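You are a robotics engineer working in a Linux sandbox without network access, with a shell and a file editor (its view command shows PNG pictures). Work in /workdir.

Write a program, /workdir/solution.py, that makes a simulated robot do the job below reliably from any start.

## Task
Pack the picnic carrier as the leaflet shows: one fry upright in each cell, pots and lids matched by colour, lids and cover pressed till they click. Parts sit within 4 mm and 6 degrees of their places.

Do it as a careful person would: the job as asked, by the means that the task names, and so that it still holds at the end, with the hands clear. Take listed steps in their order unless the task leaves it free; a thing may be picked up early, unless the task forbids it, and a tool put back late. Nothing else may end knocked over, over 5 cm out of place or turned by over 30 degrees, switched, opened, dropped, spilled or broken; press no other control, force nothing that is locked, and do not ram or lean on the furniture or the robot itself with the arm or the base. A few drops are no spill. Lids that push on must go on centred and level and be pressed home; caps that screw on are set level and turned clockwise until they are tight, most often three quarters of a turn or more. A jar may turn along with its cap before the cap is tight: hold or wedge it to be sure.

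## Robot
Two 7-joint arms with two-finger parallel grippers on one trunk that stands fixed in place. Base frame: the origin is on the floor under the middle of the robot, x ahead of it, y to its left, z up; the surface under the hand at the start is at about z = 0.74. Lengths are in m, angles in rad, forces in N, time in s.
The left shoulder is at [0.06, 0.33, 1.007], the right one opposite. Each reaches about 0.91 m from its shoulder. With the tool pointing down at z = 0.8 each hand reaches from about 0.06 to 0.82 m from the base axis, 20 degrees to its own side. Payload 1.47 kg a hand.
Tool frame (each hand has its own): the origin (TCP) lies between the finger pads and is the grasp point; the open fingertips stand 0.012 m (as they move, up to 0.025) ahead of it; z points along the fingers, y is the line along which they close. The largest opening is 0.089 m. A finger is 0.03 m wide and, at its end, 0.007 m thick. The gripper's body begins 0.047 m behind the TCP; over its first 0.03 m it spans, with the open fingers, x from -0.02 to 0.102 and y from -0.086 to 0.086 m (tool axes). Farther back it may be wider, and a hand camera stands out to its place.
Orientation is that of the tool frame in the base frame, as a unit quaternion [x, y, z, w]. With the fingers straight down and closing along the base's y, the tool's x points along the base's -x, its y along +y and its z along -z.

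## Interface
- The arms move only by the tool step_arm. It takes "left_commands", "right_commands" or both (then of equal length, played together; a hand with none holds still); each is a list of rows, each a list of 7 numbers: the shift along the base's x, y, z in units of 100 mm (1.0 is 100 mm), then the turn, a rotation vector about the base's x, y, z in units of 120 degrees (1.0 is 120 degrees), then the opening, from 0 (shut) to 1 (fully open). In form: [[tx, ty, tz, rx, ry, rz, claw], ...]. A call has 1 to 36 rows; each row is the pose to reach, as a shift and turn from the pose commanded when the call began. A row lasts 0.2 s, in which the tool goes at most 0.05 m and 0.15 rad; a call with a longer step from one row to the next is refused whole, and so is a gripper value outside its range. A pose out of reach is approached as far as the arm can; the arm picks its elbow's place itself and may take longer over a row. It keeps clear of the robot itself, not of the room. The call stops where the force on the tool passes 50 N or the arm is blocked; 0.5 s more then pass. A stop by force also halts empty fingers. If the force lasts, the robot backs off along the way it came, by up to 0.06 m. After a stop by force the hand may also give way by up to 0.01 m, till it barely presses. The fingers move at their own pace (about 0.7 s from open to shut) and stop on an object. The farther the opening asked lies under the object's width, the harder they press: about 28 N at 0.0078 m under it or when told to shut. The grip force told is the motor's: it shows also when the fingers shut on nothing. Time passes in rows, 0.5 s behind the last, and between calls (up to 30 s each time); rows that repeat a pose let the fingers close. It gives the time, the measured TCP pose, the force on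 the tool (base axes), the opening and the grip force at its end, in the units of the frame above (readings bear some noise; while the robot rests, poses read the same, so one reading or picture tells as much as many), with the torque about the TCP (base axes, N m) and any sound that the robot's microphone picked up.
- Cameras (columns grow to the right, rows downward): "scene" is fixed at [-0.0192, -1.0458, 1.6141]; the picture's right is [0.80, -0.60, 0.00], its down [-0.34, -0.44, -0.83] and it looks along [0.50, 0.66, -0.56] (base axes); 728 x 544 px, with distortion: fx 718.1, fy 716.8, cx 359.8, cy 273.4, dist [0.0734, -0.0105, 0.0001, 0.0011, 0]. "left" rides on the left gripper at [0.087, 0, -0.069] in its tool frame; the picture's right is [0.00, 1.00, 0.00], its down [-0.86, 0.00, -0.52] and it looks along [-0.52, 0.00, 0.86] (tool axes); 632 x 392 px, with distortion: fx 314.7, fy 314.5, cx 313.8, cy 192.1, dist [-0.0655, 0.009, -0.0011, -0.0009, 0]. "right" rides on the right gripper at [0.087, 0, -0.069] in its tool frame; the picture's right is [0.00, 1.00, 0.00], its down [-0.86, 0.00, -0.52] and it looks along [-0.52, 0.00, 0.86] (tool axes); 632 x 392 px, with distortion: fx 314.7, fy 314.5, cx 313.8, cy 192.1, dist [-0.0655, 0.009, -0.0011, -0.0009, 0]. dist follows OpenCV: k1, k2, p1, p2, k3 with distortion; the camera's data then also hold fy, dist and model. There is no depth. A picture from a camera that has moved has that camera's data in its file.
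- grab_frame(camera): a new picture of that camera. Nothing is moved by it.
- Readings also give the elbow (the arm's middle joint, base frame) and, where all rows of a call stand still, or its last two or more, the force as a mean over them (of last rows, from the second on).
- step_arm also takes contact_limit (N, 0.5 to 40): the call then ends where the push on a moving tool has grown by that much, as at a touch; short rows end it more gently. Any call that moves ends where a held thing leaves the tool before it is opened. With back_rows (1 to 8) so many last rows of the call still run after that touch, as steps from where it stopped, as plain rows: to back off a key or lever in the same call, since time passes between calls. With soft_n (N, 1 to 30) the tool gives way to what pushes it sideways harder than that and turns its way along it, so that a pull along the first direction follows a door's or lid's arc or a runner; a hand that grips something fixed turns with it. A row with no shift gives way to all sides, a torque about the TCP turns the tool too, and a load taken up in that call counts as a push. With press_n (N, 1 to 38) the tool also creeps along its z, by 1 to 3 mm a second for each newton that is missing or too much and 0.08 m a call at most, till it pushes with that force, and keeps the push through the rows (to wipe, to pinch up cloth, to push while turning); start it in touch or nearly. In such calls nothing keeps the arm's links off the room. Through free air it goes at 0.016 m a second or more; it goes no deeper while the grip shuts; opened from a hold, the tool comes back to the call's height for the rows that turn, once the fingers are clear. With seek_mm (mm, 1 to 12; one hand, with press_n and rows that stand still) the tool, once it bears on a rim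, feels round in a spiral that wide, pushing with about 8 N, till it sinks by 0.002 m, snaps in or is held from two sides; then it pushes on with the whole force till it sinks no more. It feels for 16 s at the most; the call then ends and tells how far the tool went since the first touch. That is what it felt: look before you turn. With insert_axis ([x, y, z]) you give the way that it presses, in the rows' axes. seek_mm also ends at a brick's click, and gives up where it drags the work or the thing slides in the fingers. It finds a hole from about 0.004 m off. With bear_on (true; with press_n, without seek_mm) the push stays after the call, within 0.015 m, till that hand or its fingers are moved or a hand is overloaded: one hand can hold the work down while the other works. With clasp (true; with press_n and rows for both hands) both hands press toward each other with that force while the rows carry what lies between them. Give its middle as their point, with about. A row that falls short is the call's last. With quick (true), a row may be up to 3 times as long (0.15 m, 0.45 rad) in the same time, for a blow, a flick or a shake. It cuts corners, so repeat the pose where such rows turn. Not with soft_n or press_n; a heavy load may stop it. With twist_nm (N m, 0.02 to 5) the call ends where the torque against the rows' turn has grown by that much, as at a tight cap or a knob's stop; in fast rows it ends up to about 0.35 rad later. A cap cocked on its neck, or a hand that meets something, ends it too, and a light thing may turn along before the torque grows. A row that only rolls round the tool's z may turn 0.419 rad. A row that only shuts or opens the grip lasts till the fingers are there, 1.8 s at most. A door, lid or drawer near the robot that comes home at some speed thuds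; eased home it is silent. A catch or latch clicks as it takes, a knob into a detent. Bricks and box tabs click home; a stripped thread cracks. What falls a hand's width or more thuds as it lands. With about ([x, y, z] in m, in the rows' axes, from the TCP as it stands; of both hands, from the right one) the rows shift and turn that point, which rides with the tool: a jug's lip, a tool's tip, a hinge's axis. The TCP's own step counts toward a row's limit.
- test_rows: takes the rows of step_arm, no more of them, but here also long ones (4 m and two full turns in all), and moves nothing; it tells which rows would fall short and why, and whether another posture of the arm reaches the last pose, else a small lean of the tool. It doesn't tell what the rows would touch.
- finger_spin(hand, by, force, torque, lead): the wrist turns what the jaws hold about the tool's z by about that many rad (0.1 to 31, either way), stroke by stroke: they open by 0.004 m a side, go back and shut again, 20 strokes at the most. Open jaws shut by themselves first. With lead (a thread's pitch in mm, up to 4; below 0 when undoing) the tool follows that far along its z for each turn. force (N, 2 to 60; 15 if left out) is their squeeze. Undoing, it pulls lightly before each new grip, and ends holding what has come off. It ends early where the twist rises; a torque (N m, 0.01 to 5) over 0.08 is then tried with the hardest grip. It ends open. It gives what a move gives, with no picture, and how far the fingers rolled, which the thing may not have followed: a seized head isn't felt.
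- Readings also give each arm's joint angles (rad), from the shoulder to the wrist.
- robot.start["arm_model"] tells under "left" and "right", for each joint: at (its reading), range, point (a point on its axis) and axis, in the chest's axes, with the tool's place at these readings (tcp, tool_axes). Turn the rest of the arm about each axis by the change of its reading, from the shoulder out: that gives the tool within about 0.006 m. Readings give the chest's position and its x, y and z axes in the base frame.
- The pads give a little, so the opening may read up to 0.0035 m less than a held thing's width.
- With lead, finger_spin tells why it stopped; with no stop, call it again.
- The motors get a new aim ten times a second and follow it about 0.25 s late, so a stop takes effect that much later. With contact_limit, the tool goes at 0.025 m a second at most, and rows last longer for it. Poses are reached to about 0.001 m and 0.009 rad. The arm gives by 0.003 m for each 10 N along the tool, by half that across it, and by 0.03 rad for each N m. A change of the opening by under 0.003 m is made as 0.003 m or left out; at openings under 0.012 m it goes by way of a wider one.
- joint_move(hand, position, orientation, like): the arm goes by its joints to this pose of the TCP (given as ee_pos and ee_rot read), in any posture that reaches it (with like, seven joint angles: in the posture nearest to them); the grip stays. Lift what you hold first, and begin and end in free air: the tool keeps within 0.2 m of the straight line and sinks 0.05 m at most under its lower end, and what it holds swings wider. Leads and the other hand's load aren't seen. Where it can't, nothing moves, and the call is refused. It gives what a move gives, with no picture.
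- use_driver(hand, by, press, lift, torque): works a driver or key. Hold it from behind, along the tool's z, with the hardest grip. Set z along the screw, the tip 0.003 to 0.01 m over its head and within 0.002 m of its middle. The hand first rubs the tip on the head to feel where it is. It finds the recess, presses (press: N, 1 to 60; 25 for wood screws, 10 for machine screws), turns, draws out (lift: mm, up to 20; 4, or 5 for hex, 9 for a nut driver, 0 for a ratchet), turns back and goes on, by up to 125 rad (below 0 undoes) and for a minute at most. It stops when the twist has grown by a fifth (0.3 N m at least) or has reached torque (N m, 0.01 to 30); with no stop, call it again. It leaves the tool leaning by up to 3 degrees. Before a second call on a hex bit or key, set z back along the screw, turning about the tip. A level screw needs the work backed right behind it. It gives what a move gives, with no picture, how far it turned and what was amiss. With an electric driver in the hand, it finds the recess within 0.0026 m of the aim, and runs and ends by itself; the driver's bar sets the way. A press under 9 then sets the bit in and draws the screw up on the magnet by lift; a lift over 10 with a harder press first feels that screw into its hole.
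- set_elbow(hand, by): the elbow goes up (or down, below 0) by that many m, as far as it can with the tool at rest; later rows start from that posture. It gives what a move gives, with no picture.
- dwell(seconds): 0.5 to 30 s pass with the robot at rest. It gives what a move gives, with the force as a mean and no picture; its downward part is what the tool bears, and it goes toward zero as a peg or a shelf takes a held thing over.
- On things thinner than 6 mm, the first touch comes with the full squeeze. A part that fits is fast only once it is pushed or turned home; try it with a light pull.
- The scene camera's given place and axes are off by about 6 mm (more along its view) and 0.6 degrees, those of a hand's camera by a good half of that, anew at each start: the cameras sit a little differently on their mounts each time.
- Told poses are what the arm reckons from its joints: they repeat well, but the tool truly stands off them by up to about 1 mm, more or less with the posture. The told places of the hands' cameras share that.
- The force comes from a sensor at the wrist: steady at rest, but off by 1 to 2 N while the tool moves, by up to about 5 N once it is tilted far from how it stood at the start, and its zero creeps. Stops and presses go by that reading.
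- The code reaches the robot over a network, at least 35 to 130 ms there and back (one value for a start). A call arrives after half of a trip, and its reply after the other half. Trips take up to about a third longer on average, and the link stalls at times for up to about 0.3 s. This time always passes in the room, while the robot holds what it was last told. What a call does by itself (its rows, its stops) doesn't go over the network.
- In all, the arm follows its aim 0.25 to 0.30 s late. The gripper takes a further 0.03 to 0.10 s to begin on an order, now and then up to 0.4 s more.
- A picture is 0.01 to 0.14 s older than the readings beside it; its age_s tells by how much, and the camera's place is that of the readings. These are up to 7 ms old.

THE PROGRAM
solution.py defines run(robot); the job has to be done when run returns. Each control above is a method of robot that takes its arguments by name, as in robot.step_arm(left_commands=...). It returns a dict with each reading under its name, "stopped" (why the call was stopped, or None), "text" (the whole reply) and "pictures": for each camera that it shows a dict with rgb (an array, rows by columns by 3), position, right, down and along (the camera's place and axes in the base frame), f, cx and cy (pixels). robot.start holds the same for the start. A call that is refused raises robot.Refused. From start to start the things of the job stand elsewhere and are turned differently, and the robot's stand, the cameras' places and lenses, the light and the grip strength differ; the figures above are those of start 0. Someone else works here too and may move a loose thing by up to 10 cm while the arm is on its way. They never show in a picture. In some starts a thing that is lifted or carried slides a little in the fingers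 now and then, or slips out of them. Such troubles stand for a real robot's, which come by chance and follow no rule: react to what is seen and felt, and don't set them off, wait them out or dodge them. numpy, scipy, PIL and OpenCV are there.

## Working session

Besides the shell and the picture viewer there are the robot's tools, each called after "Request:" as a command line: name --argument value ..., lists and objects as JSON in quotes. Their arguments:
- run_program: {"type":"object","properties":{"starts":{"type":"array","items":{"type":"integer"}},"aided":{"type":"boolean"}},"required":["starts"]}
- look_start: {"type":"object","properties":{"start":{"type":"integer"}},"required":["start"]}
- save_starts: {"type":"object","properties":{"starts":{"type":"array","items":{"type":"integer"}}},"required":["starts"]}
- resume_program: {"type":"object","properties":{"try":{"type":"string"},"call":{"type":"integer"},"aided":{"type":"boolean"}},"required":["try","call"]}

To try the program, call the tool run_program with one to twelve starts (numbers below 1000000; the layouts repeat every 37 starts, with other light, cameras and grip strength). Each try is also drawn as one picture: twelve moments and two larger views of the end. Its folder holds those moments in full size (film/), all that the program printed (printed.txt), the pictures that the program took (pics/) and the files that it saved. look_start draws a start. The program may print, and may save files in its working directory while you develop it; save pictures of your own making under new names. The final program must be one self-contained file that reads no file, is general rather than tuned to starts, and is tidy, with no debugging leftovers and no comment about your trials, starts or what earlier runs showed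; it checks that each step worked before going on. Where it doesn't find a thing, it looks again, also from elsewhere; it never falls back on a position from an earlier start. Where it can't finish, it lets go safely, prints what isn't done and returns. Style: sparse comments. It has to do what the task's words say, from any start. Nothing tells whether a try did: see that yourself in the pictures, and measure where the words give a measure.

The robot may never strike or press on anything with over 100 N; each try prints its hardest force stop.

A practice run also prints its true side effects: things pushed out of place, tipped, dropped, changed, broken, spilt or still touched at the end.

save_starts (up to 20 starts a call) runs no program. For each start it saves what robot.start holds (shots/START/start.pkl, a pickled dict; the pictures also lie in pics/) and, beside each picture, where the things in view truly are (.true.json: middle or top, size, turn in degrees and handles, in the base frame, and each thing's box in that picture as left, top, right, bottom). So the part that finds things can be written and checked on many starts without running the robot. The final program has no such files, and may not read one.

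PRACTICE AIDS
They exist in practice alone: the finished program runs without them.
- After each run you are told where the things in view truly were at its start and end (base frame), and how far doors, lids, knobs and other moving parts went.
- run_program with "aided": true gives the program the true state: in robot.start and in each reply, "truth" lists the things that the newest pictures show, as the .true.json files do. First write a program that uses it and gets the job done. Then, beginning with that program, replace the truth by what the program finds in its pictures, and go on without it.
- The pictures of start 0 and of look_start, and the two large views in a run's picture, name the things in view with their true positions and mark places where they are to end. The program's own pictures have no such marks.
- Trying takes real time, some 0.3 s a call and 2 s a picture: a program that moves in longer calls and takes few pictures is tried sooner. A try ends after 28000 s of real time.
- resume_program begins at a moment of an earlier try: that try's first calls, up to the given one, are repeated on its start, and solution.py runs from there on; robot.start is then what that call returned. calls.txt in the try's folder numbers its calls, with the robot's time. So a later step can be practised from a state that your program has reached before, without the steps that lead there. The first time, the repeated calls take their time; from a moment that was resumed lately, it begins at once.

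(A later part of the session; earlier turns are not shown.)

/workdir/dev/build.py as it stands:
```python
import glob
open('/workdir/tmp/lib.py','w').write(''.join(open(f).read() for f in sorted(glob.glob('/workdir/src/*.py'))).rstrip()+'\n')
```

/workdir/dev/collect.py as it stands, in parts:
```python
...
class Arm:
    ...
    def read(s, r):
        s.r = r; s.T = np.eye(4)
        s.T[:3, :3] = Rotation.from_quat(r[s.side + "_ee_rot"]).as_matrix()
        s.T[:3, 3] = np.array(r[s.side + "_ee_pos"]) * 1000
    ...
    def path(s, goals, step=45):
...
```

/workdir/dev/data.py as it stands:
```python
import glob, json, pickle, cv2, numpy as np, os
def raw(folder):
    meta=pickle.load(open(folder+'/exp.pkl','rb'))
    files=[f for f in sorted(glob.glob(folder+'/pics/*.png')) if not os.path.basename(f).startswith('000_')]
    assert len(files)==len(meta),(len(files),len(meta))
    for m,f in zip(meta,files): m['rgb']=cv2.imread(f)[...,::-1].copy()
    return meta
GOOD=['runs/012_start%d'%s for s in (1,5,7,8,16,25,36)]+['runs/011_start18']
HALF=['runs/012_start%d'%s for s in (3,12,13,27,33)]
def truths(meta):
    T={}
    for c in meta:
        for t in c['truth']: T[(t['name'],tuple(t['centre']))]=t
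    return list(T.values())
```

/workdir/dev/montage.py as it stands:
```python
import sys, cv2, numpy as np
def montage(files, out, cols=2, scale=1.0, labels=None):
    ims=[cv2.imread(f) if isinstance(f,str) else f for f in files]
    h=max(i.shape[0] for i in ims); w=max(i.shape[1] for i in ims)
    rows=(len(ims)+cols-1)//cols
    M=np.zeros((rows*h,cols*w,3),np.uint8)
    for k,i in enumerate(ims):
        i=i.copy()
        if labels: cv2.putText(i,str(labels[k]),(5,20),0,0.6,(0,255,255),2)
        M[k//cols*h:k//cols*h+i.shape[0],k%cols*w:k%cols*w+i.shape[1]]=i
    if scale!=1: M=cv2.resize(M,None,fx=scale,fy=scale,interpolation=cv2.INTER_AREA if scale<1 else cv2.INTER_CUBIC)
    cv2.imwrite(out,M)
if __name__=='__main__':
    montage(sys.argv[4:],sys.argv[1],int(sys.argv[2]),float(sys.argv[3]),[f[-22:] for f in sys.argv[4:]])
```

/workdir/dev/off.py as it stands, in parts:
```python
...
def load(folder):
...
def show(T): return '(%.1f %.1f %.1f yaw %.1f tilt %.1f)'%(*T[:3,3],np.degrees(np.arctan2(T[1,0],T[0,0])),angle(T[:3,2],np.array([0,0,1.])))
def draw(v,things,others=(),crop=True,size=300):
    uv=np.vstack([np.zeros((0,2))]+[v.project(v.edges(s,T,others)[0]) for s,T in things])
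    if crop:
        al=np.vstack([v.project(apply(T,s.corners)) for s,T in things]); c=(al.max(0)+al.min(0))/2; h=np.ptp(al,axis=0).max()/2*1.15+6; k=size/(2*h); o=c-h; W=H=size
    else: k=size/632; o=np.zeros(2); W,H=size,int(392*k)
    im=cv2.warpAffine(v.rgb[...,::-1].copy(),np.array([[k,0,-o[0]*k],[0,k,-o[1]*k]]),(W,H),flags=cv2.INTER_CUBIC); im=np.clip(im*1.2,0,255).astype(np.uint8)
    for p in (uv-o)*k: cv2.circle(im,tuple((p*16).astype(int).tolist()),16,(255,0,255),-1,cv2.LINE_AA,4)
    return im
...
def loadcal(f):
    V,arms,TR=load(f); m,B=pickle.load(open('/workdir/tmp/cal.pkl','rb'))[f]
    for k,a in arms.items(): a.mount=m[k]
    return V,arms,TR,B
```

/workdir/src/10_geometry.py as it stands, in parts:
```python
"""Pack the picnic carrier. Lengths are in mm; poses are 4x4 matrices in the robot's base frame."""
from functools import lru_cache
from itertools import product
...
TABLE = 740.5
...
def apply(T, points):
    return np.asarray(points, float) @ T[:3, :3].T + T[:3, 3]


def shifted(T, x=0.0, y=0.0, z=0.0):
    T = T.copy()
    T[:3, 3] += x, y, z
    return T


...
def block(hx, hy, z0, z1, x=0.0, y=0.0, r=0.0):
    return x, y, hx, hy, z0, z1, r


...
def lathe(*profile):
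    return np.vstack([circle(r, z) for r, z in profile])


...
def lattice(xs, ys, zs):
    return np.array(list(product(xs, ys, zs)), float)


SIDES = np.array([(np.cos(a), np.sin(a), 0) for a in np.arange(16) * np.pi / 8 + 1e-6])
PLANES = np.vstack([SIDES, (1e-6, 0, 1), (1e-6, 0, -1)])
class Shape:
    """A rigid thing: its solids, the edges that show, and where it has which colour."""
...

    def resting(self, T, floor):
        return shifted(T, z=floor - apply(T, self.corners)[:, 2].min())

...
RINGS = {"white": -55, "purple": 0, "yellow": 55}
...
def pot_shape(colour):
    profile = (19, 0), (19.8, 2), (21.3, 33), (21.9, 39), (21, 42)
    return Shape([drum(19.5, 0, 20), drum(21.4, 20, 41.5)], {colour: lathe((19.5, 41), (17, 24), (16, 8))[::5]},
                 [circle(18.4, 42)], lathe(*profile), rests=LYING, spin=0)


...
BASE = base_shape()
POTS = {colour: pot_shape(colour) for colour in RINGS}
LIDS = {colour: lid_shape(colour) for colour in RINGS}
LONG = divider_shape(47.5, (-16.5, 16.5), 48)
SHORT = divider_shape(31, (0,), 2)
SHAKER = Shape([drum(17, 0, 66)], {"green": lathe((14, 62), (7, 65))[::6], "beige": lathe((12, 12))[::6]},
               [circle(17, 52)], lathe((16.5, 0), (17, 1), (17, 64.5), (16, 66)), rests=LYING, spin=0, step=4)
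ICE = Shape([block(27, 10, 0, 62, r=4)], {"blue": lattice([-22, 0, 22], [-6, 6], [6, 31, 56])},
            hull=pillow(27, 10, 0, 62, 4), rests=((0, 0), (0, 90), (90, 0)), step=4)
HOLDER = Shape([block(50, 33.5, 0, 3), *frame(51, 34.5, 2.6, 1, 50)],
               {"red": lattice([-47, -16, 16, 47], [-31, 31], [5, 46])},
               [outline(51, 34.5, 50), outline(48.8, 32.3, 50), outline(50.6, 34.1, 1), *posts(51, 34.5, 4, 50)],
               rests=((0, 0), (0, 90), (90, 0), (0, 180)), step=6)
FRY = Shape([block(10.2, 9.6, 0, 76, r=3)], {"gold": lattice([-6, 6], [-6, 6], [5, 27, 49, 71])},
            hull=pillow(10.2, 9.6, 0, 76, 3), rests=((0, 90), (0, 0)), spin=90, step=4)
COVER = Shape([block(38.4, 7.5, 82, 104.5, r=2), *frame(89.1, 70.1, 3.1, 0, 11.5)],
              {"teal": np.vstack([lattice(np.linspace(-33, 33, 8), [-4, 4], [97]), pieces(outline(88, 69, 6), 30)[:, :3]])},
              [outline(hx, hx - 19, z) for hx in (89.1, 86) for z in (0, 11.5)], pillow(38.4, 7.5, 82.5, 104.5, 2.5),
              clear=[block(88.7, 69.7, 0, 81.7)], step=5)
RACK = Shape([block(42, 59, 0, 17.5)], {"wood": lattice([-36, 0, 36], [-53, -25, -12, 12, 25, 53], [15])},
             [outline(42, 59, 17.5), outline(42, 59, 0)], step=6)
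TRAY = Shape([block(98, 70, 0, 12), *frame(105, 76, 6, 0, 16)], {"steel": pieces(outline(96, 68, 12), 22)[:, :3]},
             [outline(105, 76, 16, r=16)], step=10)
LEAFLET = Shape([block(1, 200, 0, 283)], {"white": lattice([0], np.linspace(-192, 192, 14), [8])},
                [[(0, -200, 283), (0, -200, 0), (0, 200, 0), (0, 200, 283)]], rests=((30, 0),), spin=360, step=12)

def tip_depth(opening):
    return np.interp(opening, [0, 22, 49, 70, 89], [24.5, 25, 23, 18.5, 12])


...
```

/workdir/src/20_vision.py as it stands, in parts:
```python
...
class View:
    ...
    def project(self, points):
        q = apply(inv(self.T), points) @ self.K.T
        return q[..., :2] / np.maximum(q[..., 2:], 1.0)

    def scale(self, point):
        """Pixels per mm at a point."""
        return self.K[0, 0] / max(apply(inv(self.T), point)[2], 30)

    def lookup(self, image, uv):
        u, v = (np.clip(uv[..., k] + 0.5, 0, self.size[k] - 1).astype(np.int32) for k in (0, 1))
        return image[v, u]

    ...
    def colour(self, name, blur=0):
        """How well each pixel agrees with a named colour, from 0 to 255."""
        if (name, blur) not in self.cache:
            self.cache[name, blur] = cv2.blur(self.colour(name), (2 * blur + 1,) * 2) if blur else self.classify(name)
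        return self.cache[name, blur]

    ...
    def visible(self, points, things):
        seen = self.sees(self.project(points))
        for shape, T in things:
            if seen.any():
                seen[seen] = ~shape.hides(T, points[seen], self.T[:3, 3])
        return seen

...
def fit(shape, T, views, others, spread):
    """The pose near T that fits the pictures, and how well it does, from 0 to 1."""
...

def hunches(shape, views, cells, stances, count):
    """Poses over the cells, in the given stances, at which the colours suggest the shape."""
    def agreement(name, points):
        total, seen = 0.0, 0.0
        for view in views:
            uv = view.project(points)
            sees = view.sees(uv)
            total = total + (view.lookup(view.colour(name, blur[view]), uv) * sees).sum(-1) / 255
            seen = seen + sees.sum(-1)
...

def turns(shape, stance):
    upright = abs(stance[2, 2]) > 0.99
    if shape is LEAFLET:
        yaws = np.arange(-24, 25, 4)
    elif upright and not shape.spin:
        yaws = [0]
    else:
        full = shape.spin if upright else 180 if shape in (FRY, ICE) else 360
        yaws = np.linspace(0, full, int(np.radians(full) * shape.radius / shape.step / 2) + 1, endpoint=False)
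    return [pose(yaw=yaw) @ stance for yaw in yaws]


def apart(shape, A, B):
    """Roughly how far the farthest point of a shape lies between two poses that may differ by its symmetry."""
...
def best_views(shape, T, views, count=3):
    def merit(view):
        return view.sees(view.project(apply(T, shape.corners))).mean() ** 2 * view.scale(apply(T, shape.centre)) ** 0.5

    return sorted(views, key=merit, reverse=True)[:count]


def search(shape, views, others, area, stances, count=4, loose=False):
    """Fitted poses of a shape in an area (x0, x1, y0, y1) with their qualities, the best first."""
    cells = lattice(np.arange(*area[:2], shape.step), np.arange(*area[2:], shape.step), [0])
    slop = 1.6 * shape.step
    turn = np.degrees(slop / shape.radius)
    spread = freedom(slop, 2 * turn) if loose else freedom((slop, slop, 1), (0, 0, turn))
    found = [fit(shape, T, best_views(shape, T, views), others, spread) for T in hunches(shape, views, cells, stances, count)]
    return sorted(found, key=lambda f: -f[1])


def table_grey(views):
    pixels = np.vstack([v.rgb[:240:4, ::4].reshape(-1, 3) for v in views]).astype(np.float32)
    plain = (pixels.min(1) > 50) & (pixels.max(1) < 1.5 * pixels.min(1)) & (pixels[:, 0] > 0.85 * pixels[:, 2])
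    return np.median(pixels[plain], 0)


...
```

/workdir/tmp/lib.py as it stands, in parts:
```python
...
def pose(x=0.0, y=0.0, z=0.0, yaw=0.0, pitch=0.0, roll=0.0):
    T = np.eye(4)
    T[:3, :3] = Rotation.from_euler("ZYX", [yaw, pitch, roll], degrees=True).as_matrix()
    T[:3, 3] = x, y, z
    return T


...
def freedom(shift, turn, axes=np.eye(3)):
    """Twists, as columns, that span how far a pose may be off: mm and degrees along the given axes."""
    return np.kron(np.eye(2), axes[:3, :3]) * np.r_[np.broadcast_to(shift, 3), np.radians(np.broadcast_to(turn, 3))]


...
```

View /workdir/tmp/m.png

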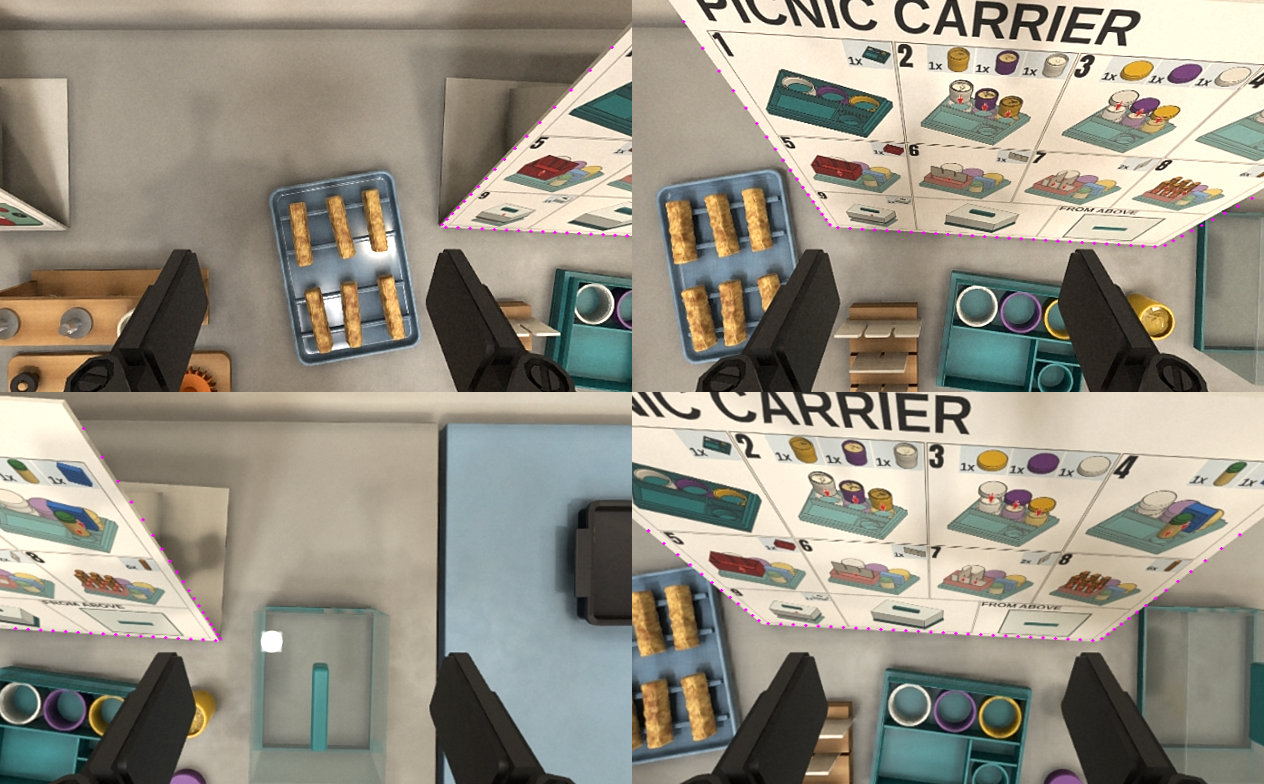

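```bash
cd /workdir && python - <<'EOF'
import re
p='src/20_vision.py'; s=open(p).read()
a=s.index('def hunches('); b=s.index('def turns(')
s=s[:a]+'''def hunches(shape, views, others, area, stances, count):
    """Poses in an area (x0, x1, y0, y1) and in the given stances at which the colours suggest the shape."""
    step, pad = shape.step, int(shape.radius / shape.step) + 4
    xs, ys = (np.arange(area[k] - pad * step, area[k + 1] + pad * step, step) for k in (0, 2))
    grid = np.stack(np.meshgrid(xs, ys, 0, indexing="ij"), -1).reshape(-1, 3)

    @cache
    def layer(name, z):
        points, total, seen = grid + (0, 0, z), 0, 0.1
        for view in views:
            uv = view.project(points)
            sees = view.sees(uv)
            blur = int(np.clip(0.5 * step * view.scale(np.median(points[sees], 0)), 1, 8)) if sees.any() else 1
            match = view.lookup(view.colour(name, blur), uv) * sees / 255
            sees[match > 0.2] = view.visible(points[match > 0.2], others)
            total, seen = total + match * sees, seen + sees
        return (total / seen).astype(np.float32).reshape(len(xs), len(ys))

    def agreement(name, points):
        cells = np.clip(np.round(points[:, :2] / step).astype(int) + pad, 0, 2 * pad)
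        return sum(layer(name, round(z / 7) * 7)[i:len(xs) - 2 * pad + i, j:len(ys) - 2 * pad + j]
                   for (i, j), z in zip(cells, points[:, 2])) / len(points)

    found = []
    for stance in stances:
        for T in turns(shape, shifted(stance, *-apply(stance, shape.centre)[:2])):
            score = sum(agreement(name, apply(T, points)) for name, points in shape.paint.items()) / len(shape.paint)
            score -= 0.6 * agreement(shape.colour, surround(shape, T))
            tops = np.argwhere((score == cv2.dilate(score, np.ones((5, 5)))) & (score > 0.12))
            tops = sorted(tops, key=lambda top: -score[tuple(top)])[:2 * count]
            found += [(score[i, j], shifted(T, xs[i + pad], ys[j + pad])) for i, j in tops]
    best = []
    for _, T in sorted(found, key=lambda f: -f[0]):
        if len(best) < count and all(apart(shape, T, other) > 3 * step for other in best):
            best.append(T)
    return best


def surround(shape, T):
    """Points just beside a shape, where its colour should have ended."""
    if shape is LEAFLET:
        return apply(T, np.vstack([lattice([0], np.linspace(-200, 200, 6), [-18]), lattice([0], [-232, 232], [10, 70, 130])]))
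    reach = (shape.half / (abs(SIDES @ T[:3, :3]) + 1e-6)).min(1) + 1.5 * shape.step
    return SIDES * reach[:, None] + (*apply(T, shape.centre)[:2], apply(T, shape.paint[shape.colour])[:, 2].mean())


'''+s[b:]
s=s.replace('''    cells = lattice(np.arange(*area[:2], shape.step), np.arange(*area[2:], shape.step), [0])
''','')
s=s.replace('''    found = [fit(shape, T, best_views(shape, T, views), others, spread) for T in hunches(shape, views, cells, stances, count)]
''','''    found = [fit(shape, T, best_views(shape, T, views), others, spread)
             for T in hunches(shape, views, others, area, stances, count)]
''')
open(p,'w').write(s)
p='src/10_geometry.py'; s=open(p).read()
s=s.replace('from functools import lru_cache','from functools import cache')
a=s.index('LEAFLET = '); b=s.index('def tip_depth')
s=s[:a]+'''LEAFLET = Shape([block(2, 212, 0, 303, x=2), block(2, 212, -3, 0, x=2)],
                {"white": np.vstack([lattice([0], np.linspace(-200, 200, 12), [10]), lattice([0], [-204, 204], [50, 100, 150])])},
                [[(0, -212, 303), (0, -212, 0), (0, 212, 0), (0, 212, 303)]], rests=((30, 0),), spin=360, step=10)


'''+s[b:]
open(p,'w').write(s)
EOF
cat > tmp/t3.py <<'EOF'
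import sys; sys.path.insert(0,'dev')
from off import *
AREA=(300,950,-650,650)
out={}
for f in GOOD[:int(sys.argv[1])]:
    V,arms,TR,B=loadcal(f); S=[v for v in V if v.tag=='survey']
    print(f)
    others=[(BASE,B['left'])]; out[f]={}
    for name,shape in [('leaflet',LEAFLET),('cover',COVER),('tray',TRAY),('rack',RACK),('holder',HOLDER),('ice',ICE),('shaker',SHAKER)]+[('pot'+c,POTS[c]) for c in RINGS]+[('lid'+c,LIDS[c]) for c in RINGS]:
        t=time.time(); r=search(shape,S,others,AREA,[shape.resting(shape.rests[0],TABLE)]); t=time.time()-t
        T=r[0][0]; others.append((shape,T)); out[f][name]=T
        e=min(norm(np.array(x['centre'][:2])*1000-T[:2,3]) for x in TR)
        print('  ',name,show(T) if name=='leaflet' else '', '%.2f'%r[0][1],' '.join('%.2f@%d'%(q,apart(shape,T,U)) for U,q in r[1:]),'e%.1f'%e if e<30 else '','%.1fs'%t,end=';')
    print()
pickle.dump(out,open('tmp/found.pkl','wb'))
EOF
python tmp/t3.py 8
```

```text
runs/012_start1
   leaflet (660.5 -24.5 745.2 yaw -3.3 tilt 30.0) 0.82 0.50@84 0.32@51 0.27@112  0.6s;   cover  0.54 0.54@0 0.44@479 0.32@8  1.0s;   tray  0.86 0.38@941 0.33@1120 0.25@929  0.3s;   rack  0.72 0.55@616 0.35@15 0.29@631 e2.1 0.3s;   holder  0.80 0.79@0 0.54@117 0.47@115 e1.4 0.5s;   ice  0.70 0.57@9 0.57@11 0.51@28 e1.0 0.5s;   shaker  0.86 0.12@529 0.11@512 0.08@298 e1.6 0.4s;   potwhite  0.69 0.19@130 0.09@551 0.07@414 e1.0 0.6s;   potpurple  0.80 0.28@405 0.26@406 0.22@251 e2.6 0.5s;   potyellow  0.85 0.31@102 0.24@225 e0.5 0.4s;   lidwhite  0.87 0.18@180 0.12@534 0.07@669  0.4s;   lidpurple  0.68 0.25@239 0.05@220  0.2s;   lidyellow  0.91 0.18@233 0.00@232  0.3s;
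runs/012_start5
   leaflet (765.7 -1.1 744.7 yaw -6.1 tilt 30.0) 0.63 0.59@10 0.58@111 0.30@199  0.4s;   cover  0.64 0.64@0 0.56@2 0.20@35  0.9s;   tray  0.74 0.28@921 0.26@928 0.25@928  0.3s;   rack  0.59 0.41@126 0.38@127 0.37@43 e0.7 0.4s;   holder  0.77 0.39@38 0.34@83 0.32@116 e1.8 0.5s;   ice  0.74 0.74@0 0.41@16 0.30@26 e1.4 0.4s;   shaker  0.77 0.11@309 0.11@304 0.09@297 e1.5 0.4s;   potwhite  0.73 0.25@300 0.14@259 0.12@829 e1.1 0.6s;   potpurple  0.69 0.24@165 0.22@330 0.02@35 e1.0 0.4s;   potyellow  0.83 0.28@234 0.25@181 e1.1 0.4s;   lidwhite  0.88 0.18@386 0.17@120 0.16@366  0.5s;   lidpurple  0.74 0.23@155 0.04@152  0.3s;   lidyellow  0.74 0.33@182 0.08@171  0.3s;
runs/012_start7
   leaflet (482.4 421.7 745.2 yaw -0.0 tilt 30.0) 0.30 0.18@514 0.13@530 0.12@725  0.4s;   cover  0.71 0.71@0 0.54@4 0.26@25  0.7s;   tray  0.87 0.24@908 0.21@924 0.17@912  0.3s;   rack  0.68 0.55@621 0.41@127 0.36@120 e1.6 0.3s;   holder  0.76 0.44@20 0.42@30 0.40@115 e1.7 0.6s;   ice  0.85 0.85@0 0.52@8 0.45@17 e0.5 0.4s;   shaker  0.78 0.11@384 0.11@426 0.11@434 e1.3 0.7s;   potwhite  0.81 0.26@186 0.23@423 0.21@325 e2.0 0.7s;   potpurple  0.79 0.23@303 0.23@132 e2.8 0.4s;   potyellow  0.90 0.43@126 0.20@187 e1.8 0.4s;   lidwhite  0.87 0.26@419 0.23@419 0.18@390 e2.5 0.4s;   lidpurple  0.90 0.17@137 0.08@129 0.00@111  0.3s;   lidyellow  0.95 0.23@200 0.01@224  0.3s;
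runs/012_start8
   leaflet (758.6 107.2 746.3 yaw 7.6 tilt 30.0) 0.83 0.61@112 0.55@81 0.47@15  0.5s;   cover  0.59 0.59@0 0.55@1 0.38@10  0.8s;   tray  0.85 0.25@956 0.19@960 0.13@1278  0.3s;   rack  0.67 0.42@125 0.34@120 0.34@120 e0.5 0.4s;   holder  0.86 0.37@115 0.32@119 0.26@80 e0.7 0.5s;   ice  0.86 0.86@0 0.61@7 0.47@11 e1.0 0.3s;   shaker  0.72 0.09@593 0.09@663 0.06@676 e3.0 0.4s;   potwhite  0.61 0.30@314 0.11@285 0.07@338 e2.3 0.6s;   potpurple  0.67 0.38@113 0.26@264 e4.4 0.3s;   potyellow  0.82 0.31@194 0.24@221 e2.1 0.3s;   lidwhite  0.83 0.15@81 0.13@465 0.09@490  0.4s;   lidpurple  0.81 0.32@115 0.05@136  0.3s;   lidyellow  0.80 0.13@204  0.2s;
runs/012_start16
   leaflet (803.7 101.7 744.8 yaw -1.7 tilt 30.0) 0.66 0.52@12 0.34@34 0.30@76  0.4s;   cover  0.49 0.48@4 0.40@389 0.40@389 e5.7 0.8s;   tray  0.68 0.65@3 0.17@963 0.17@974  0.3s;   rack  0.67 0.51@23 0.35@126 0.28@510 e1.5 0.3s;   holder  0.70 0.57@6 0.57@4 0.46@19 e1.8 0.5s;   ice  0.73 0.49@22 0.47@16 0.29@27 e3.8 0.4s;   shaker  0.53 0.11@320 0.06@458 0.05@452 e4.1 0.5s;   potwhite  0.67 0.24@354 0.21@214 0.14@61 e2.2 0.7s;   potpurple  0.57 0.31@267 0.31@296 0.19@311 e1.7 0.5s;   potyellow  0.76 0.30@111 0.24@86 e2.3 0.5s;   lidwhite  0.64 0.17@264 0.13@104 0.13@479  0.8s;   lidpurple  0.67   0.1s;   lidyellow  0.74 0.02@102  0.2s;
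runs/012_start25
   leaflet (774.1 -99.0 744.3 yaw 1.7 tilt 30.0) 0.63 0.44@92 0.33@39 0.33@98  0.4s;   cover  0.58 0.47@516 0.44@5 0.37@513  0.7s;   tray  0.77 0.31@948 0.30@957 0.25@959  0.3s;   rack  0.57 0.45@635 0.35@13 0.25@608 e2.2 0.3s;   holder  0.70 0.43@26 0.37@117 0.28@71 e2.4 0.6s;   ice  0.61 0.59@0 0.51@6 0.40@20 e2.6 0.4s;   shaker  0.69 0.12@316 0.08@358 0.07@348 e1.2 0.5s;   potwhite  0.79 0.26@203 0.15@226 0.14@966 e0.8 0.6s;   potpurple  0.86 0.30@388 0.26@223 0.02@38 e1.3 0.4s;   potyellow  0.79 0.37@196 0.24@120 e1.1 0.4s;   lidwhite  0.87 0.20@153 0.13@1093 0.12@470  0.5s;   lidpurple  0.81 0.13@226 0.04@235 0.01@198  0.3s;   lidyellow  0.93 0.22@123 0.03@138 0.01@138  0.3s;
runs/012_start36
   leaflet (481.5 37.9 744.8 yaw -0.2 tilt 30.0) 0.36 0.30@65 0.16@394 0.14@349  0.4s;   cover  0.48 0.44@361 0.44@371 0.31@328  0.7s;   tray  0.75 0.26@951 0.26@950 0.19@943  0.3s;   rack  0.65 0.43@119 0.39@125 0.30@481 e0.7 0.4s;   holder  0.89 0.89@0 0.60@116 0.51@112 e0.6 0.4s;   ice  0.79 0.77@2 0.42@21 0.38@24 e1.2 0.5s;   shaker  0.80 0.10@510 0.09@525 0.08@532 e2.7 0.4s;   potwhite  0.28 0.23@294 0.22@120 0.22@381  0.7s;   potpurple  0.71 0.35@264 0.35@384 e1.0 0.5s;   potyellow  0.79 0.32@106 0.21@199 e3.3 0.3s;   lidwhite  0.77 0.34@456 0.25@475 0.22@585  0.5s;   lidpurple  0.90 0.29@264 0.11@253 0.00@219  0.3s;   lidyellow  0.71 0.27@197 0.04@200 0.02@177  0.3s;
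runs/011_start18
   leaflet (478.8 220.9 744.5 yaw 0.0 tilt 30.0) 0.41 0.39@562 0.22@109 0.22@194  0.5s;   cover  0.67 0.67@0 0.45@6 0.22@34  0.6s;   tray  0.66 0.37@918 0.29@919 0.20@931  0.3s;   rack  0.61 0.48@568 0.40@127 0.39@120 e1.3 0.4s;   holder  0.88 0.59@18 0.47@117 0.31@71 e2.1 0.6s;   ice  0.32  e2.9 0.3s;   shaker  0.80 0.13@380 0.00@420 0.00@426 e2.1 0.5s;   potwhite  0.31 0.28@483 0.26@31 0.23@137  0.7s;   potpurple  0.85 0.35@414 0.21@236 e0.7 0.3s;   potyellow  0.89 0.39@141 0.21@130 0.05@105 e1.6 0.5s;   lidwhite  0.88 0.52@474 0.30@647 0.27@590  0.4s;   lidpurple  0.87 0.28@235 0.02@215 0.00@238  0.3s;   lidyellow  0.94 0.24@135 0.03@162  0.3s;
```

```bash
cd /workdir && cat > tmp/t6.py <<'EOF'
import sys; sys.path.insert(0,'dev')
from off import *
F=pickle.load(open('tmp/found.pkl','rb'))
ims=[]
for f,name,shape,tn in [(GOOD[6],'potwhite',POTS['white'],'mayonnaise pot'),(GOOD[7],'potwhite',POTS['white'],'mayonnaise pot'),(GOOD[7],'ice',ICE,None),(GOOD[4],'cover',COVER,None),(GOOD[6],'cover',COVER,None)]:
    V,arms,TR,B=loadcal(f); S=[v for v in V if v.tag=='survey']
    T=F[f][name]
    if tn:
        c=np.array([x for x in TR if x['name']==tn][0]['centre'])*1000; T=pose(c[0],c[1],TABLE)
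        T,q=fit(shape,T,best_views(shape,T,S),[],freedom((4,4,1),0)); print(q)
    for v in best_views(shape,T,S):
        ims.append(draw(v,[(shape,T)],size=260))
        al=v.project(apply(T,shape.corners)); c=(al.max(0)+al.min(0))/2; h=np.ptp(al,axis=0).max()/2*1.15+6; k=260/(2*h); o=c-h
        ims.append(cv2.cvtColor(cv2.warpAffine(v.colour(shape.colour),np.array([[k,0,-o[0]*k],[0,k,-o[1]*k]]),(260,260)),cv2.COLOR_GRAY2BGR))
montage(ims,'tmp/m.png',6,1)
EOF
python tmp/t6.py
```

```text
0.6750744536005734
0.7715836663101832
```

View /workdir/tmp/m.png

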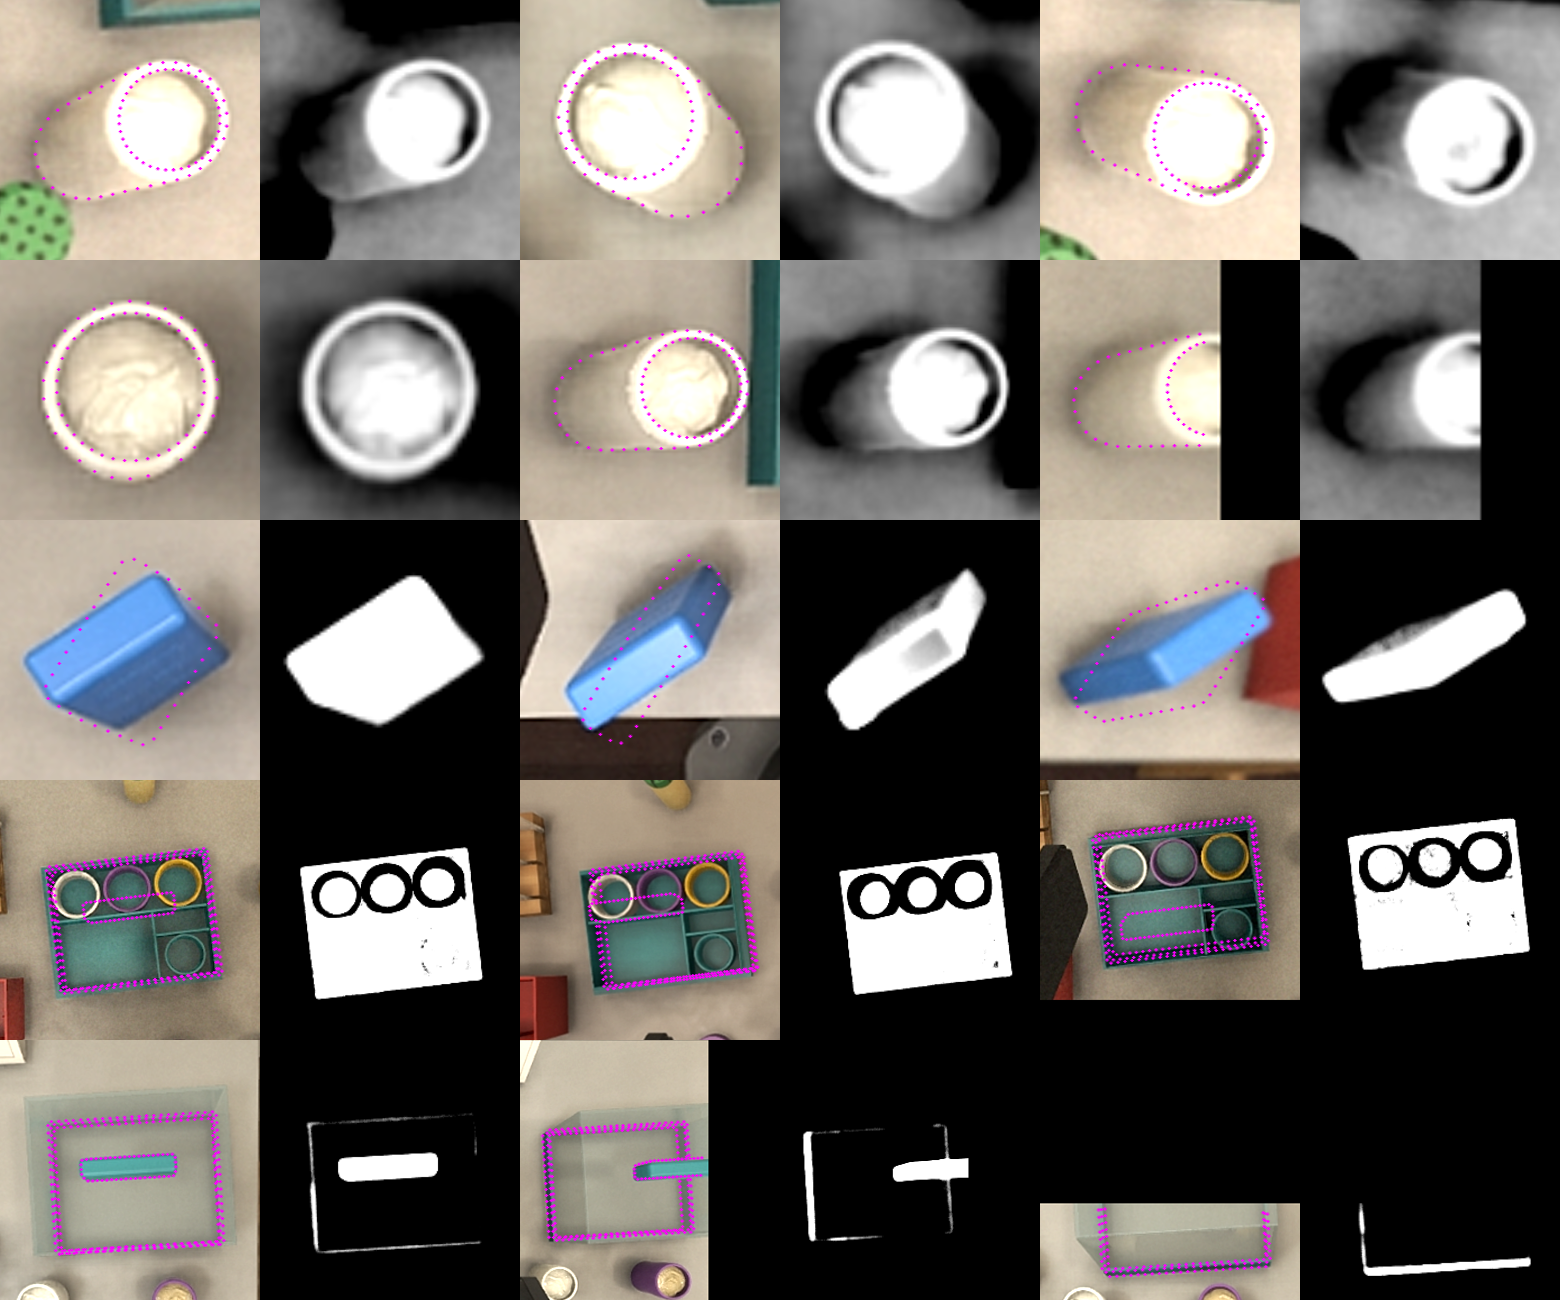

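```bash
cd /workdir && python - <<'EOF'
p='src/20_vision.py'; s=open(p).read()
s=s.replace('''            score = sum(agreement(name, apply(T, points)) for name, points in shape.paint.items()) / len(shape.paint)
            score -= 0.6 * agreement(shape.colour, surround(shape, T))
            tops = np.argwhere((score == cv2.dilate(score, np.ones((5, 5)))) & (score > 0.12))
''','''            score = sum(agreement(name, lit(shape, name, T)) for name in shape.paint) / len(shape.paint)
            score -= (0.95 if shape.colour == "white" else 0.7) * agreement(shape.colour, surround(shape, T))
            tops = np.argwhere((score == cv2.dilate(score, np.ones((5, 5)))) & (score > 0.08))
''')
s=s.replace('''        if len(best) < count and all(apart(shape, T, other) > 3 * step for other in best):
            best.append(T)
    return best
''','''        if all(apart(shape, T, other) > 3 * step for other in best) and not intrudes(shape, T, others):
            best.append(T)
        if len(best) == count:
            break
    return best


def lit(shape, name, T):
    """Where a shape shows a colour; white is told from the table only on top."""
    points = apply(T, shape.paint[name])
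    return points[points[:, 2] >= np.median(points[:, 2]) - 1] if name == "white" and shape is not LEAFLET else points


def intrudes(shape, T, others):
    points = apply(T, shape.paint[shape.colour])
    return any(other.holds(at, points).mean() > 0.25 for other, at in others)
''')
s=s.replace('''(*apply(T, shape.centre)[:2], apply(T, shape.paint[shape.colour])[:, 2].mean())''','''(*apply(T, shape.centre)[:2], lit(shape, shape.colour, T)[:, 2].mean())''')
a=s.index('def search('); b=s.index('def table_grey')
s=s[:a]+'''def search(shape, views, others, area, stances, count=4, loose=False):
    """Fitted poses of a shape in an area with their qualities, the best first."""
    def refit(T):
        return fit(shape, T, best_views(shape, T, views), others, spread)

    slop = 1.6 * shape.step
    turn = 1.3 * np.degrees(slop / shape.radius)
    spread = freedom(slop, 1.5 * turn) if loose else freedom((slop, slop, 1), (0, 0, turn))
    found = sorted(map(refit, hunches(shape, views, others, area, stances, count)), key=lambda f: -f[1])
    found += [refit(T) for T, q in found[:2] if 0.25 < q < 0.75]
    return sorted(found, key=lambda f: -f[1])


'''+s[b:]
open(p,'w').write(s)
p='src/10_geometry.py'; s=open(p).read()
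s=s.replace('''    def resting(self''','''    def holds(self, T, points):
        """Which points lie inside the shape at T."""
        return ((apply(inv(T), points) @ PLANES.T)[:, None] < self.bounds).all(2).any(1)

    def resting(self''')
s=s.replace("{colour: lathe((19.5, 41), (17, 24), (16, 8))[::5]}","{colour: lathe((19.5, 41), (19.5, 40), (17, 24), (16, 8))[::7]}")
s=s.replace("lattice([-22, 0, 22], [-6, 6], [6, 31, 56])","lattice([-23, 0, 23], [-7, 7], [5, 31, 58])")
open(p,'w').write(s)
EOF
cat > tmp/t3.py <<'EOF'
import sys; sys.path.insert(0,'dev')
from off import *
AREA=(300,1020,-650,650)
out={}
for f in GOOD[:int(sys.argv[1])]:
    V,arms,TR,B=loadcal(f); S=[v for v in V if v.tag=='survey']
    print(f)
    others=[(BASE,B['left'])]; out[f]={}
    for name,shape in [('leaflet',LEAFLET),('cover',COVER),('tray',TRAY),('holder',HOLDER),('rack',RACK),('ice',ICE),('shaker',SHAKER)]+[('pot'+c,POTS[c]) for c in RINGS]+[('lid'+c,LIDS[c]) for c in RINGS]:
        t=time.time(); r=search(shape,S,others,AREA,[shape.resting(shape.rests[0],TABLE)]); t=time.time()-t
        T=r[0][0]; others.append((shape,T)); out[f][name]=T
        e=min(norm(np.array(x['centre'][:2])*1000-T[:2,3]) for x in TR)
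        print(' ',name,show(T) if name=='leaflet' else '', '%.2f'%r[0][1],'/%.2f'%max([0]+[q for U,q in r if apart(shape,T,U)>15]),'e%.1f'%e if e<30 else '',end=';')
    print()
    x,y=out[f]['tray'][:2,3]
    t=time.time(); r=search(FRY,S,others,(x-110,x+110,y-100,y+100),[FRY.resting(FRY.rests[0],TABLE+12.5)],count=9)
    print('  fries',' '.join('%.2f e%.1f'%(q,min(norm(np.array(x['centre'])*1000-apply(T,FRY.centre)) for x in TR)) for T,q in r),time.time()-t)
    out[f]['fries']=[T for T,q in r[:6]]
    R=out[f]['rack']
    for y in (-40,0,40):
        for sh,n in((LONG,'L'),(SHORT,'S')):
            T=R@pose(0,y,6); T,q=fit(sh,T,best_views(sh,T,S),others,freedom((8,2,1),(3,0,3),R))
            print('  %d%s %.2f e%.1f'%(y,n,q,min(norm(np.array(x['centre'])*1000-apply(T,sh.centre)) for x in TR)),end='')
    print()
pickle.dump(out,open('tmp/found.pkl','wb'))
EOF
python tmp/t3.py 8
```

```text
runs/012_start1
  leaflet (660.5 -24.5 745.3 yaw -3.3 tilt 30.0) 0.82 /0.51 ;  cover  0.54 /0.45 ;  tray  0.86 /0.37 ;  holder  0.80 /0.54 e1.4;  rack  0.75 /0.38 e0.6;  ice  0.72 /0.34 e0.9;  shaker  0.85 /0.11 e1.6;  potwhite  0.69 /0.31 e1.1;  potpurple  0.80 /0.30 e2.4;  potyellow  0.85 /0.33 e0.5;  lidwhite  0.87 /0.18 ;  lidpurple  0.73 /0.05 ;  lidyellow  0.91 /0.04 ;
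  fries 0.64 e1.8 0.64 e1.6 0.63 e2.3 0.63 e2.5 0.62 e1.4 0.62 e2.9 0.62 e1.5 0.58 e1.7 0.54 e1.6 0.44 e17.7 0.41 e19.2 0.8205387592315674
  -40L 0.80 e5.2  -40S 0.83 e7.6  0L 0.67 e5.8  0S 0.79 e1.4  40L 0.16 e7.4  40S 0.41 e0.5
runs/012_start5
  leaflet (765.9 -1.3 744.7 yaw -6.0 tilt 30.0) 0.64 /0.32 ;  cover  0.65 /0.28 ;  tray  0.79 /0.29 ;  holder  0.78 /0.40 e1.7;  rack  0.61 /0.45 e0.8;  ice  0.74 /0.21 e1.4;  shaker  0.77 /0.10 e1.7;  potwhite  0.76 /0.38 e1.1;  potpurple  0.69 /0.33 e1.1;  potyellow  0.82 /0.31 e1.2;  lidwhite  0.88 /0.18 ;  lidpurple  0.74 /0.35 ;  lidyellow  0.74 /0.09 ;
  fries 0.69 e1.2 0.69 e1.6 0.68 e2.8 0.68 e2.5 0.66 e0.5 0.66 e0.6 0.65 e1.2 0.61 e2.1 0.60 e3.4 0.49 e14.8 0.43 e25.9 0.5158188343048096
  -40L 0.55 e0.7  -40S 0.58 e1.3  0L 0.50 e13.8  0S 0.76 e1.5  40L 0.64 e16.1  40S 0.72 e6.8
runs/012_start7
  leaflet (884.5 -129.5 744.9 yaw -3.8 tilt 30.0) 0.65 /0.57 ;  cover  0.71 /0.30 ;  tray  0.79 /0.28 ;  holder  0.76 /0.44 e1.8;  rack  0.68 /0.42 e1.6;  ice  0.84 /0.43 e0.5;  shaker  0.78 /0.13 e1.3;  potwhite  0.81 /0.30 e2.0;  potpurple  0.79 /0.30 e2.8;  potyellow  0.89 /0.44 e1.7;  lidwhite  0.87 /0.65 e2.5;  lidpurple  0.90 /0.09 ;  lidyellow  0.95 /0.01 ;
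  fries 0.67 e1.5 0.66 e1.6 0.64 e1.0 0.64 e0.9 0.61 e1.0 0.61 e4.0 0.60 e3.6 0.60 e2.7 0.60 e3.5 0.55 e1.4 0.37 e22.2 0.8584299087524414
  -40L 0.68 e1.0  -40S 0.61 e6.1  0L 0.49 e6.1  0S 0.77 e2.1  40L 0.65 e13.2  40S 0.84 e3.0
runs/012_start8
  leaflet (757.8 114.8 744.9 yaw 7.5 tilt 30.0) 0.76 /0.58 ;  cover  0.59 /0.00 ;  tray  0.85 /0.26 ;  holder  0.86 /0.37 e0.7;  rack  0.67 /0.39 e1.9;  ice  0.86 /0.44 e1.2;  shaker  0.73 /0.09 e3.1;  potwhite  0.62 /0.32 e2.3;  potpurple  0.74 /0.38 e2.5;  potyellow  0.83 /0.30 e2.1;  lidwhite  0.83 /0.15 ;  lidpurple  0.84 /0.09 ;  lidyellow  0.81 /0.00 ;
  fries 0.63 e2.1 0.63 e2.2 0.63 e1.6 0.63 e1.8 0.61 e2.0 0.60 e0.8 0.57 e1.8 0.54 e1.5 0.43 e15.8 0.41 e13.6 0.32 e30.8 0.6666138172149658
  -40L 0.68 e1.5  -40S 0.61 e3.1  0L 0.36 e11.5  0S 0.56 e9.2  40L 0.39 e7.8  40S 0.49 e0.8
runs/012_start16
  leaflet (803.7 101.7 745.3 yaw -1.7 tilt 30.0) 0.67 /0.44 ;  cover  0.49 /0.40 e2.8;  tray  0.68 /0.25 ;  holder  0.71 /0.48 e1.7;  rack  0.67 /0.51 e1.5;  ice  0.73 /0.47 e4.1;  shaker  0.55 /0.10 e4.4;  potwhite  0.68 /0.37 e2.2;  potpurple  0.58 /0.31 e1.8;  potyellow  0.76 /0.31 e2.3;  lidwhite  0.64 /0.17 ;  lidpurple  0.68 /0.12 ;  lidyellow  0.74 /0.01 ;
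  fries 0.65 e3.4 0.64 e3.3 0.61 e3.2 0.61 e3.3 0.60 e2.5 0.57 e2.4 0.57 e2.7 0.54 e3.2 0.44 e18.0 0.39 e19.2 0.37 e22.0 0.6852772235870361
  -40L 0.46 e4.0  -40S 0.38 e9.3  0L 0.21 e7.0  0S 0.45 e3.6  40L 0.36 e7.8  40S 0.68 e2.0
runs/012_start25
  leaflet (774.6 -98.2 743.2 yaw 1.7 tilt 30.0) 0.73 /0.25 ;  cover  0.61 /0.48 ;  tray  0.77 /0.31 ;  holder  0.70 /0.42 e2.4;  rack  0.59 /0.41 e2.4;  ice  0.61 /0.30 e2.6;  shaker  0.69 /0.11 e1.2;  potwhite  0.78 /0.27 e0.8;  potpurple  0.86 /0.31 e1.4;  potyellow  0.80 /0.35 e1.1;  lidwhite  0.87 /0.20 ;  lidpurple  0.82 /0.10 ;  lidyellow  0.93 /0.00 ;
  fries 0.64 e3.4 0.61 e3.3 0.55 e2.4 0.55 e2.3 0.51 e2.0 0.50 e1.9 0.49 e2.0 0.47 e2.9 0.38 e18.8 0.34 e16.2 0.27 e30.2 0.6177585124969482
  -40L 0.54 e2.4  -40S 0.45 e2.6  0L 0.26 e4.4  0S 0.51 e2.5  40L 0.42 e14.8  40S 0.64 e8.6
runs/012_start36
  leaflet (902.8 0.9 743.8 yaw 1.4 tilt 30.0) 0.66 /0.55 ;  cover  0.49 /0.25 ;  tray  0.76 /0.31 ;  holder  0.77 /0.42 e0.7;  rack  0.67 /0.56 e1.9;  ice  0.75 /0.47 e2.3;  shaker  0.70 /0.12 e1.9;  potwhite  0.28 /0.27 ;  potpurple  0.72 /0.34 e1.2;  potyellow  0.83 /0.34 e2.6;  lidwhite  0.77 /0.42 ;  lidpurple  0.85 /0.04 ;  lidyellow  0.71 /0.02 ;
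  fries 0.67 e2.5 0.66 e3.0 0.66 e2.6 0.66 e3.1 0.63 e4.2 0.62 e4.2 0.57 e4.1 0.56 e4.1 0.56 e2.1 0.54 e2.8 0.43 e20.7 0.7887065410614014
  -40L 0.47 e3.8  -40S 0.46 e3.2  0L 0.35 e10.8  0S 0.39 e13.0  40L 0.42 e4.8  40S 0.65 e7.3
runs/011_start18
  leaflet (869.7 -84.6 744.8 yaw 2.8 tilt 30.0) 0.77 /0.40 ;  cover  0.68 /0.22 ;  tray  0.66 /0.41 ;  holder  0.87 /0.49 e2.1;  rack  0.61 /0.48 e1.4;  ice  0.69 /0.00 e1.7;  shaker  0.81 /0.10 e2.1;  potwhite  0.77 /0.43 e1.0;  potpurple  0.86 /0.37 e1.0;  potyellow  0.89 /0.38 e1.6;  lidwhite  0.88 /0.20 ;  lidpurple  0.88 /0.02 ;  lidyellow  0.94 /0.04 ;
  fries 0.60 e2.3 0.60 e2.1 0.57 e2.2 0.56 e3.3 0.55 e2.8 0.54 e3.4 0.54 e2.8 0.53 e0.7 0.52 e0.8 0.51 e0.8 0.43 e3.7 0.8884820938110352
  -40L 0.75 e3.0  -40S 0.71 e7.9  0L 0.51 e11.2  0S 0.82 e1.5  40L 0.57 e3.5  40S 0.63 e4.6
```

```bash
cd /workdir && cat > tmp/t6.py <<'EOF'
import sys; sys.path.insert(0,'dev')
from off import *
F=pickle.load(open('tmp/found.pkl','rb'))
f=GOOD[6]
V,arms,TR,B=loadcal(f); S=[v for v in V if v.tag=='survey']
print([x for x in TR if x['name']=='mayonnaise pot'])
sh=POTS['white']
for T in hunches(sh,S,[(BASE,B['left']),(LEAFLET,F[f]['leaflet'])],(300,1020,-650,650),[sh.resting(np.eye(4),TABLE)],12): print(show(T))
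ims=[]
for i in (4,5,7):
    ims+=[S[i].rgb[...,::-1].copy(),cv2.cvtColor(S[i].colour('white'),cv2.COLOR_GRAY2BGR)]
montage(ims,'tmp/m.png',2,0.8)
EOF
python tmp/t6.py
```

```text
[{'name': 'mayonnaise pot', 'centre': [0.653, -0.234, 0.761], 'size': [0.044, 0.044, 0.042], 'yaw': -66.0, 'tilt': 0, 'foot_top_z': [0.74, 0.782]}]
(905.0 -40.0 740.5 yaw 0.0 tilt 0.0)
(900.0 100.0 740.5 yaw 0.0 tilt 0.0)
(910.0 -170.0 740.5 yaw 0.0 tilt 0.0)
(900.0 195.0 740.5 yaw 0.0 tilt 0.0)
(905.0 15.0 740.5 yaw 0.0 tilt 0.0)
(650.0 -235.0 740.5 yaw 0.0 tilt 0.0)
(790.0 610.0 740.5 yaw 0.0 tilt 0.0)
(590.0 -330.0 740.5 yaw 0.0 tilt 0.0)
(590.0 -355.0 740.5 yaw 0.0 tilt 0.0)
(510.0 305.0 740.5 yaw 0.0 tilt 0.0)
(510.0 280.0 740.5 yaw 0.0 tilt 0.0)
(360.0 -485.0 740.5 yaw 0.0 tilt 0.0)
```

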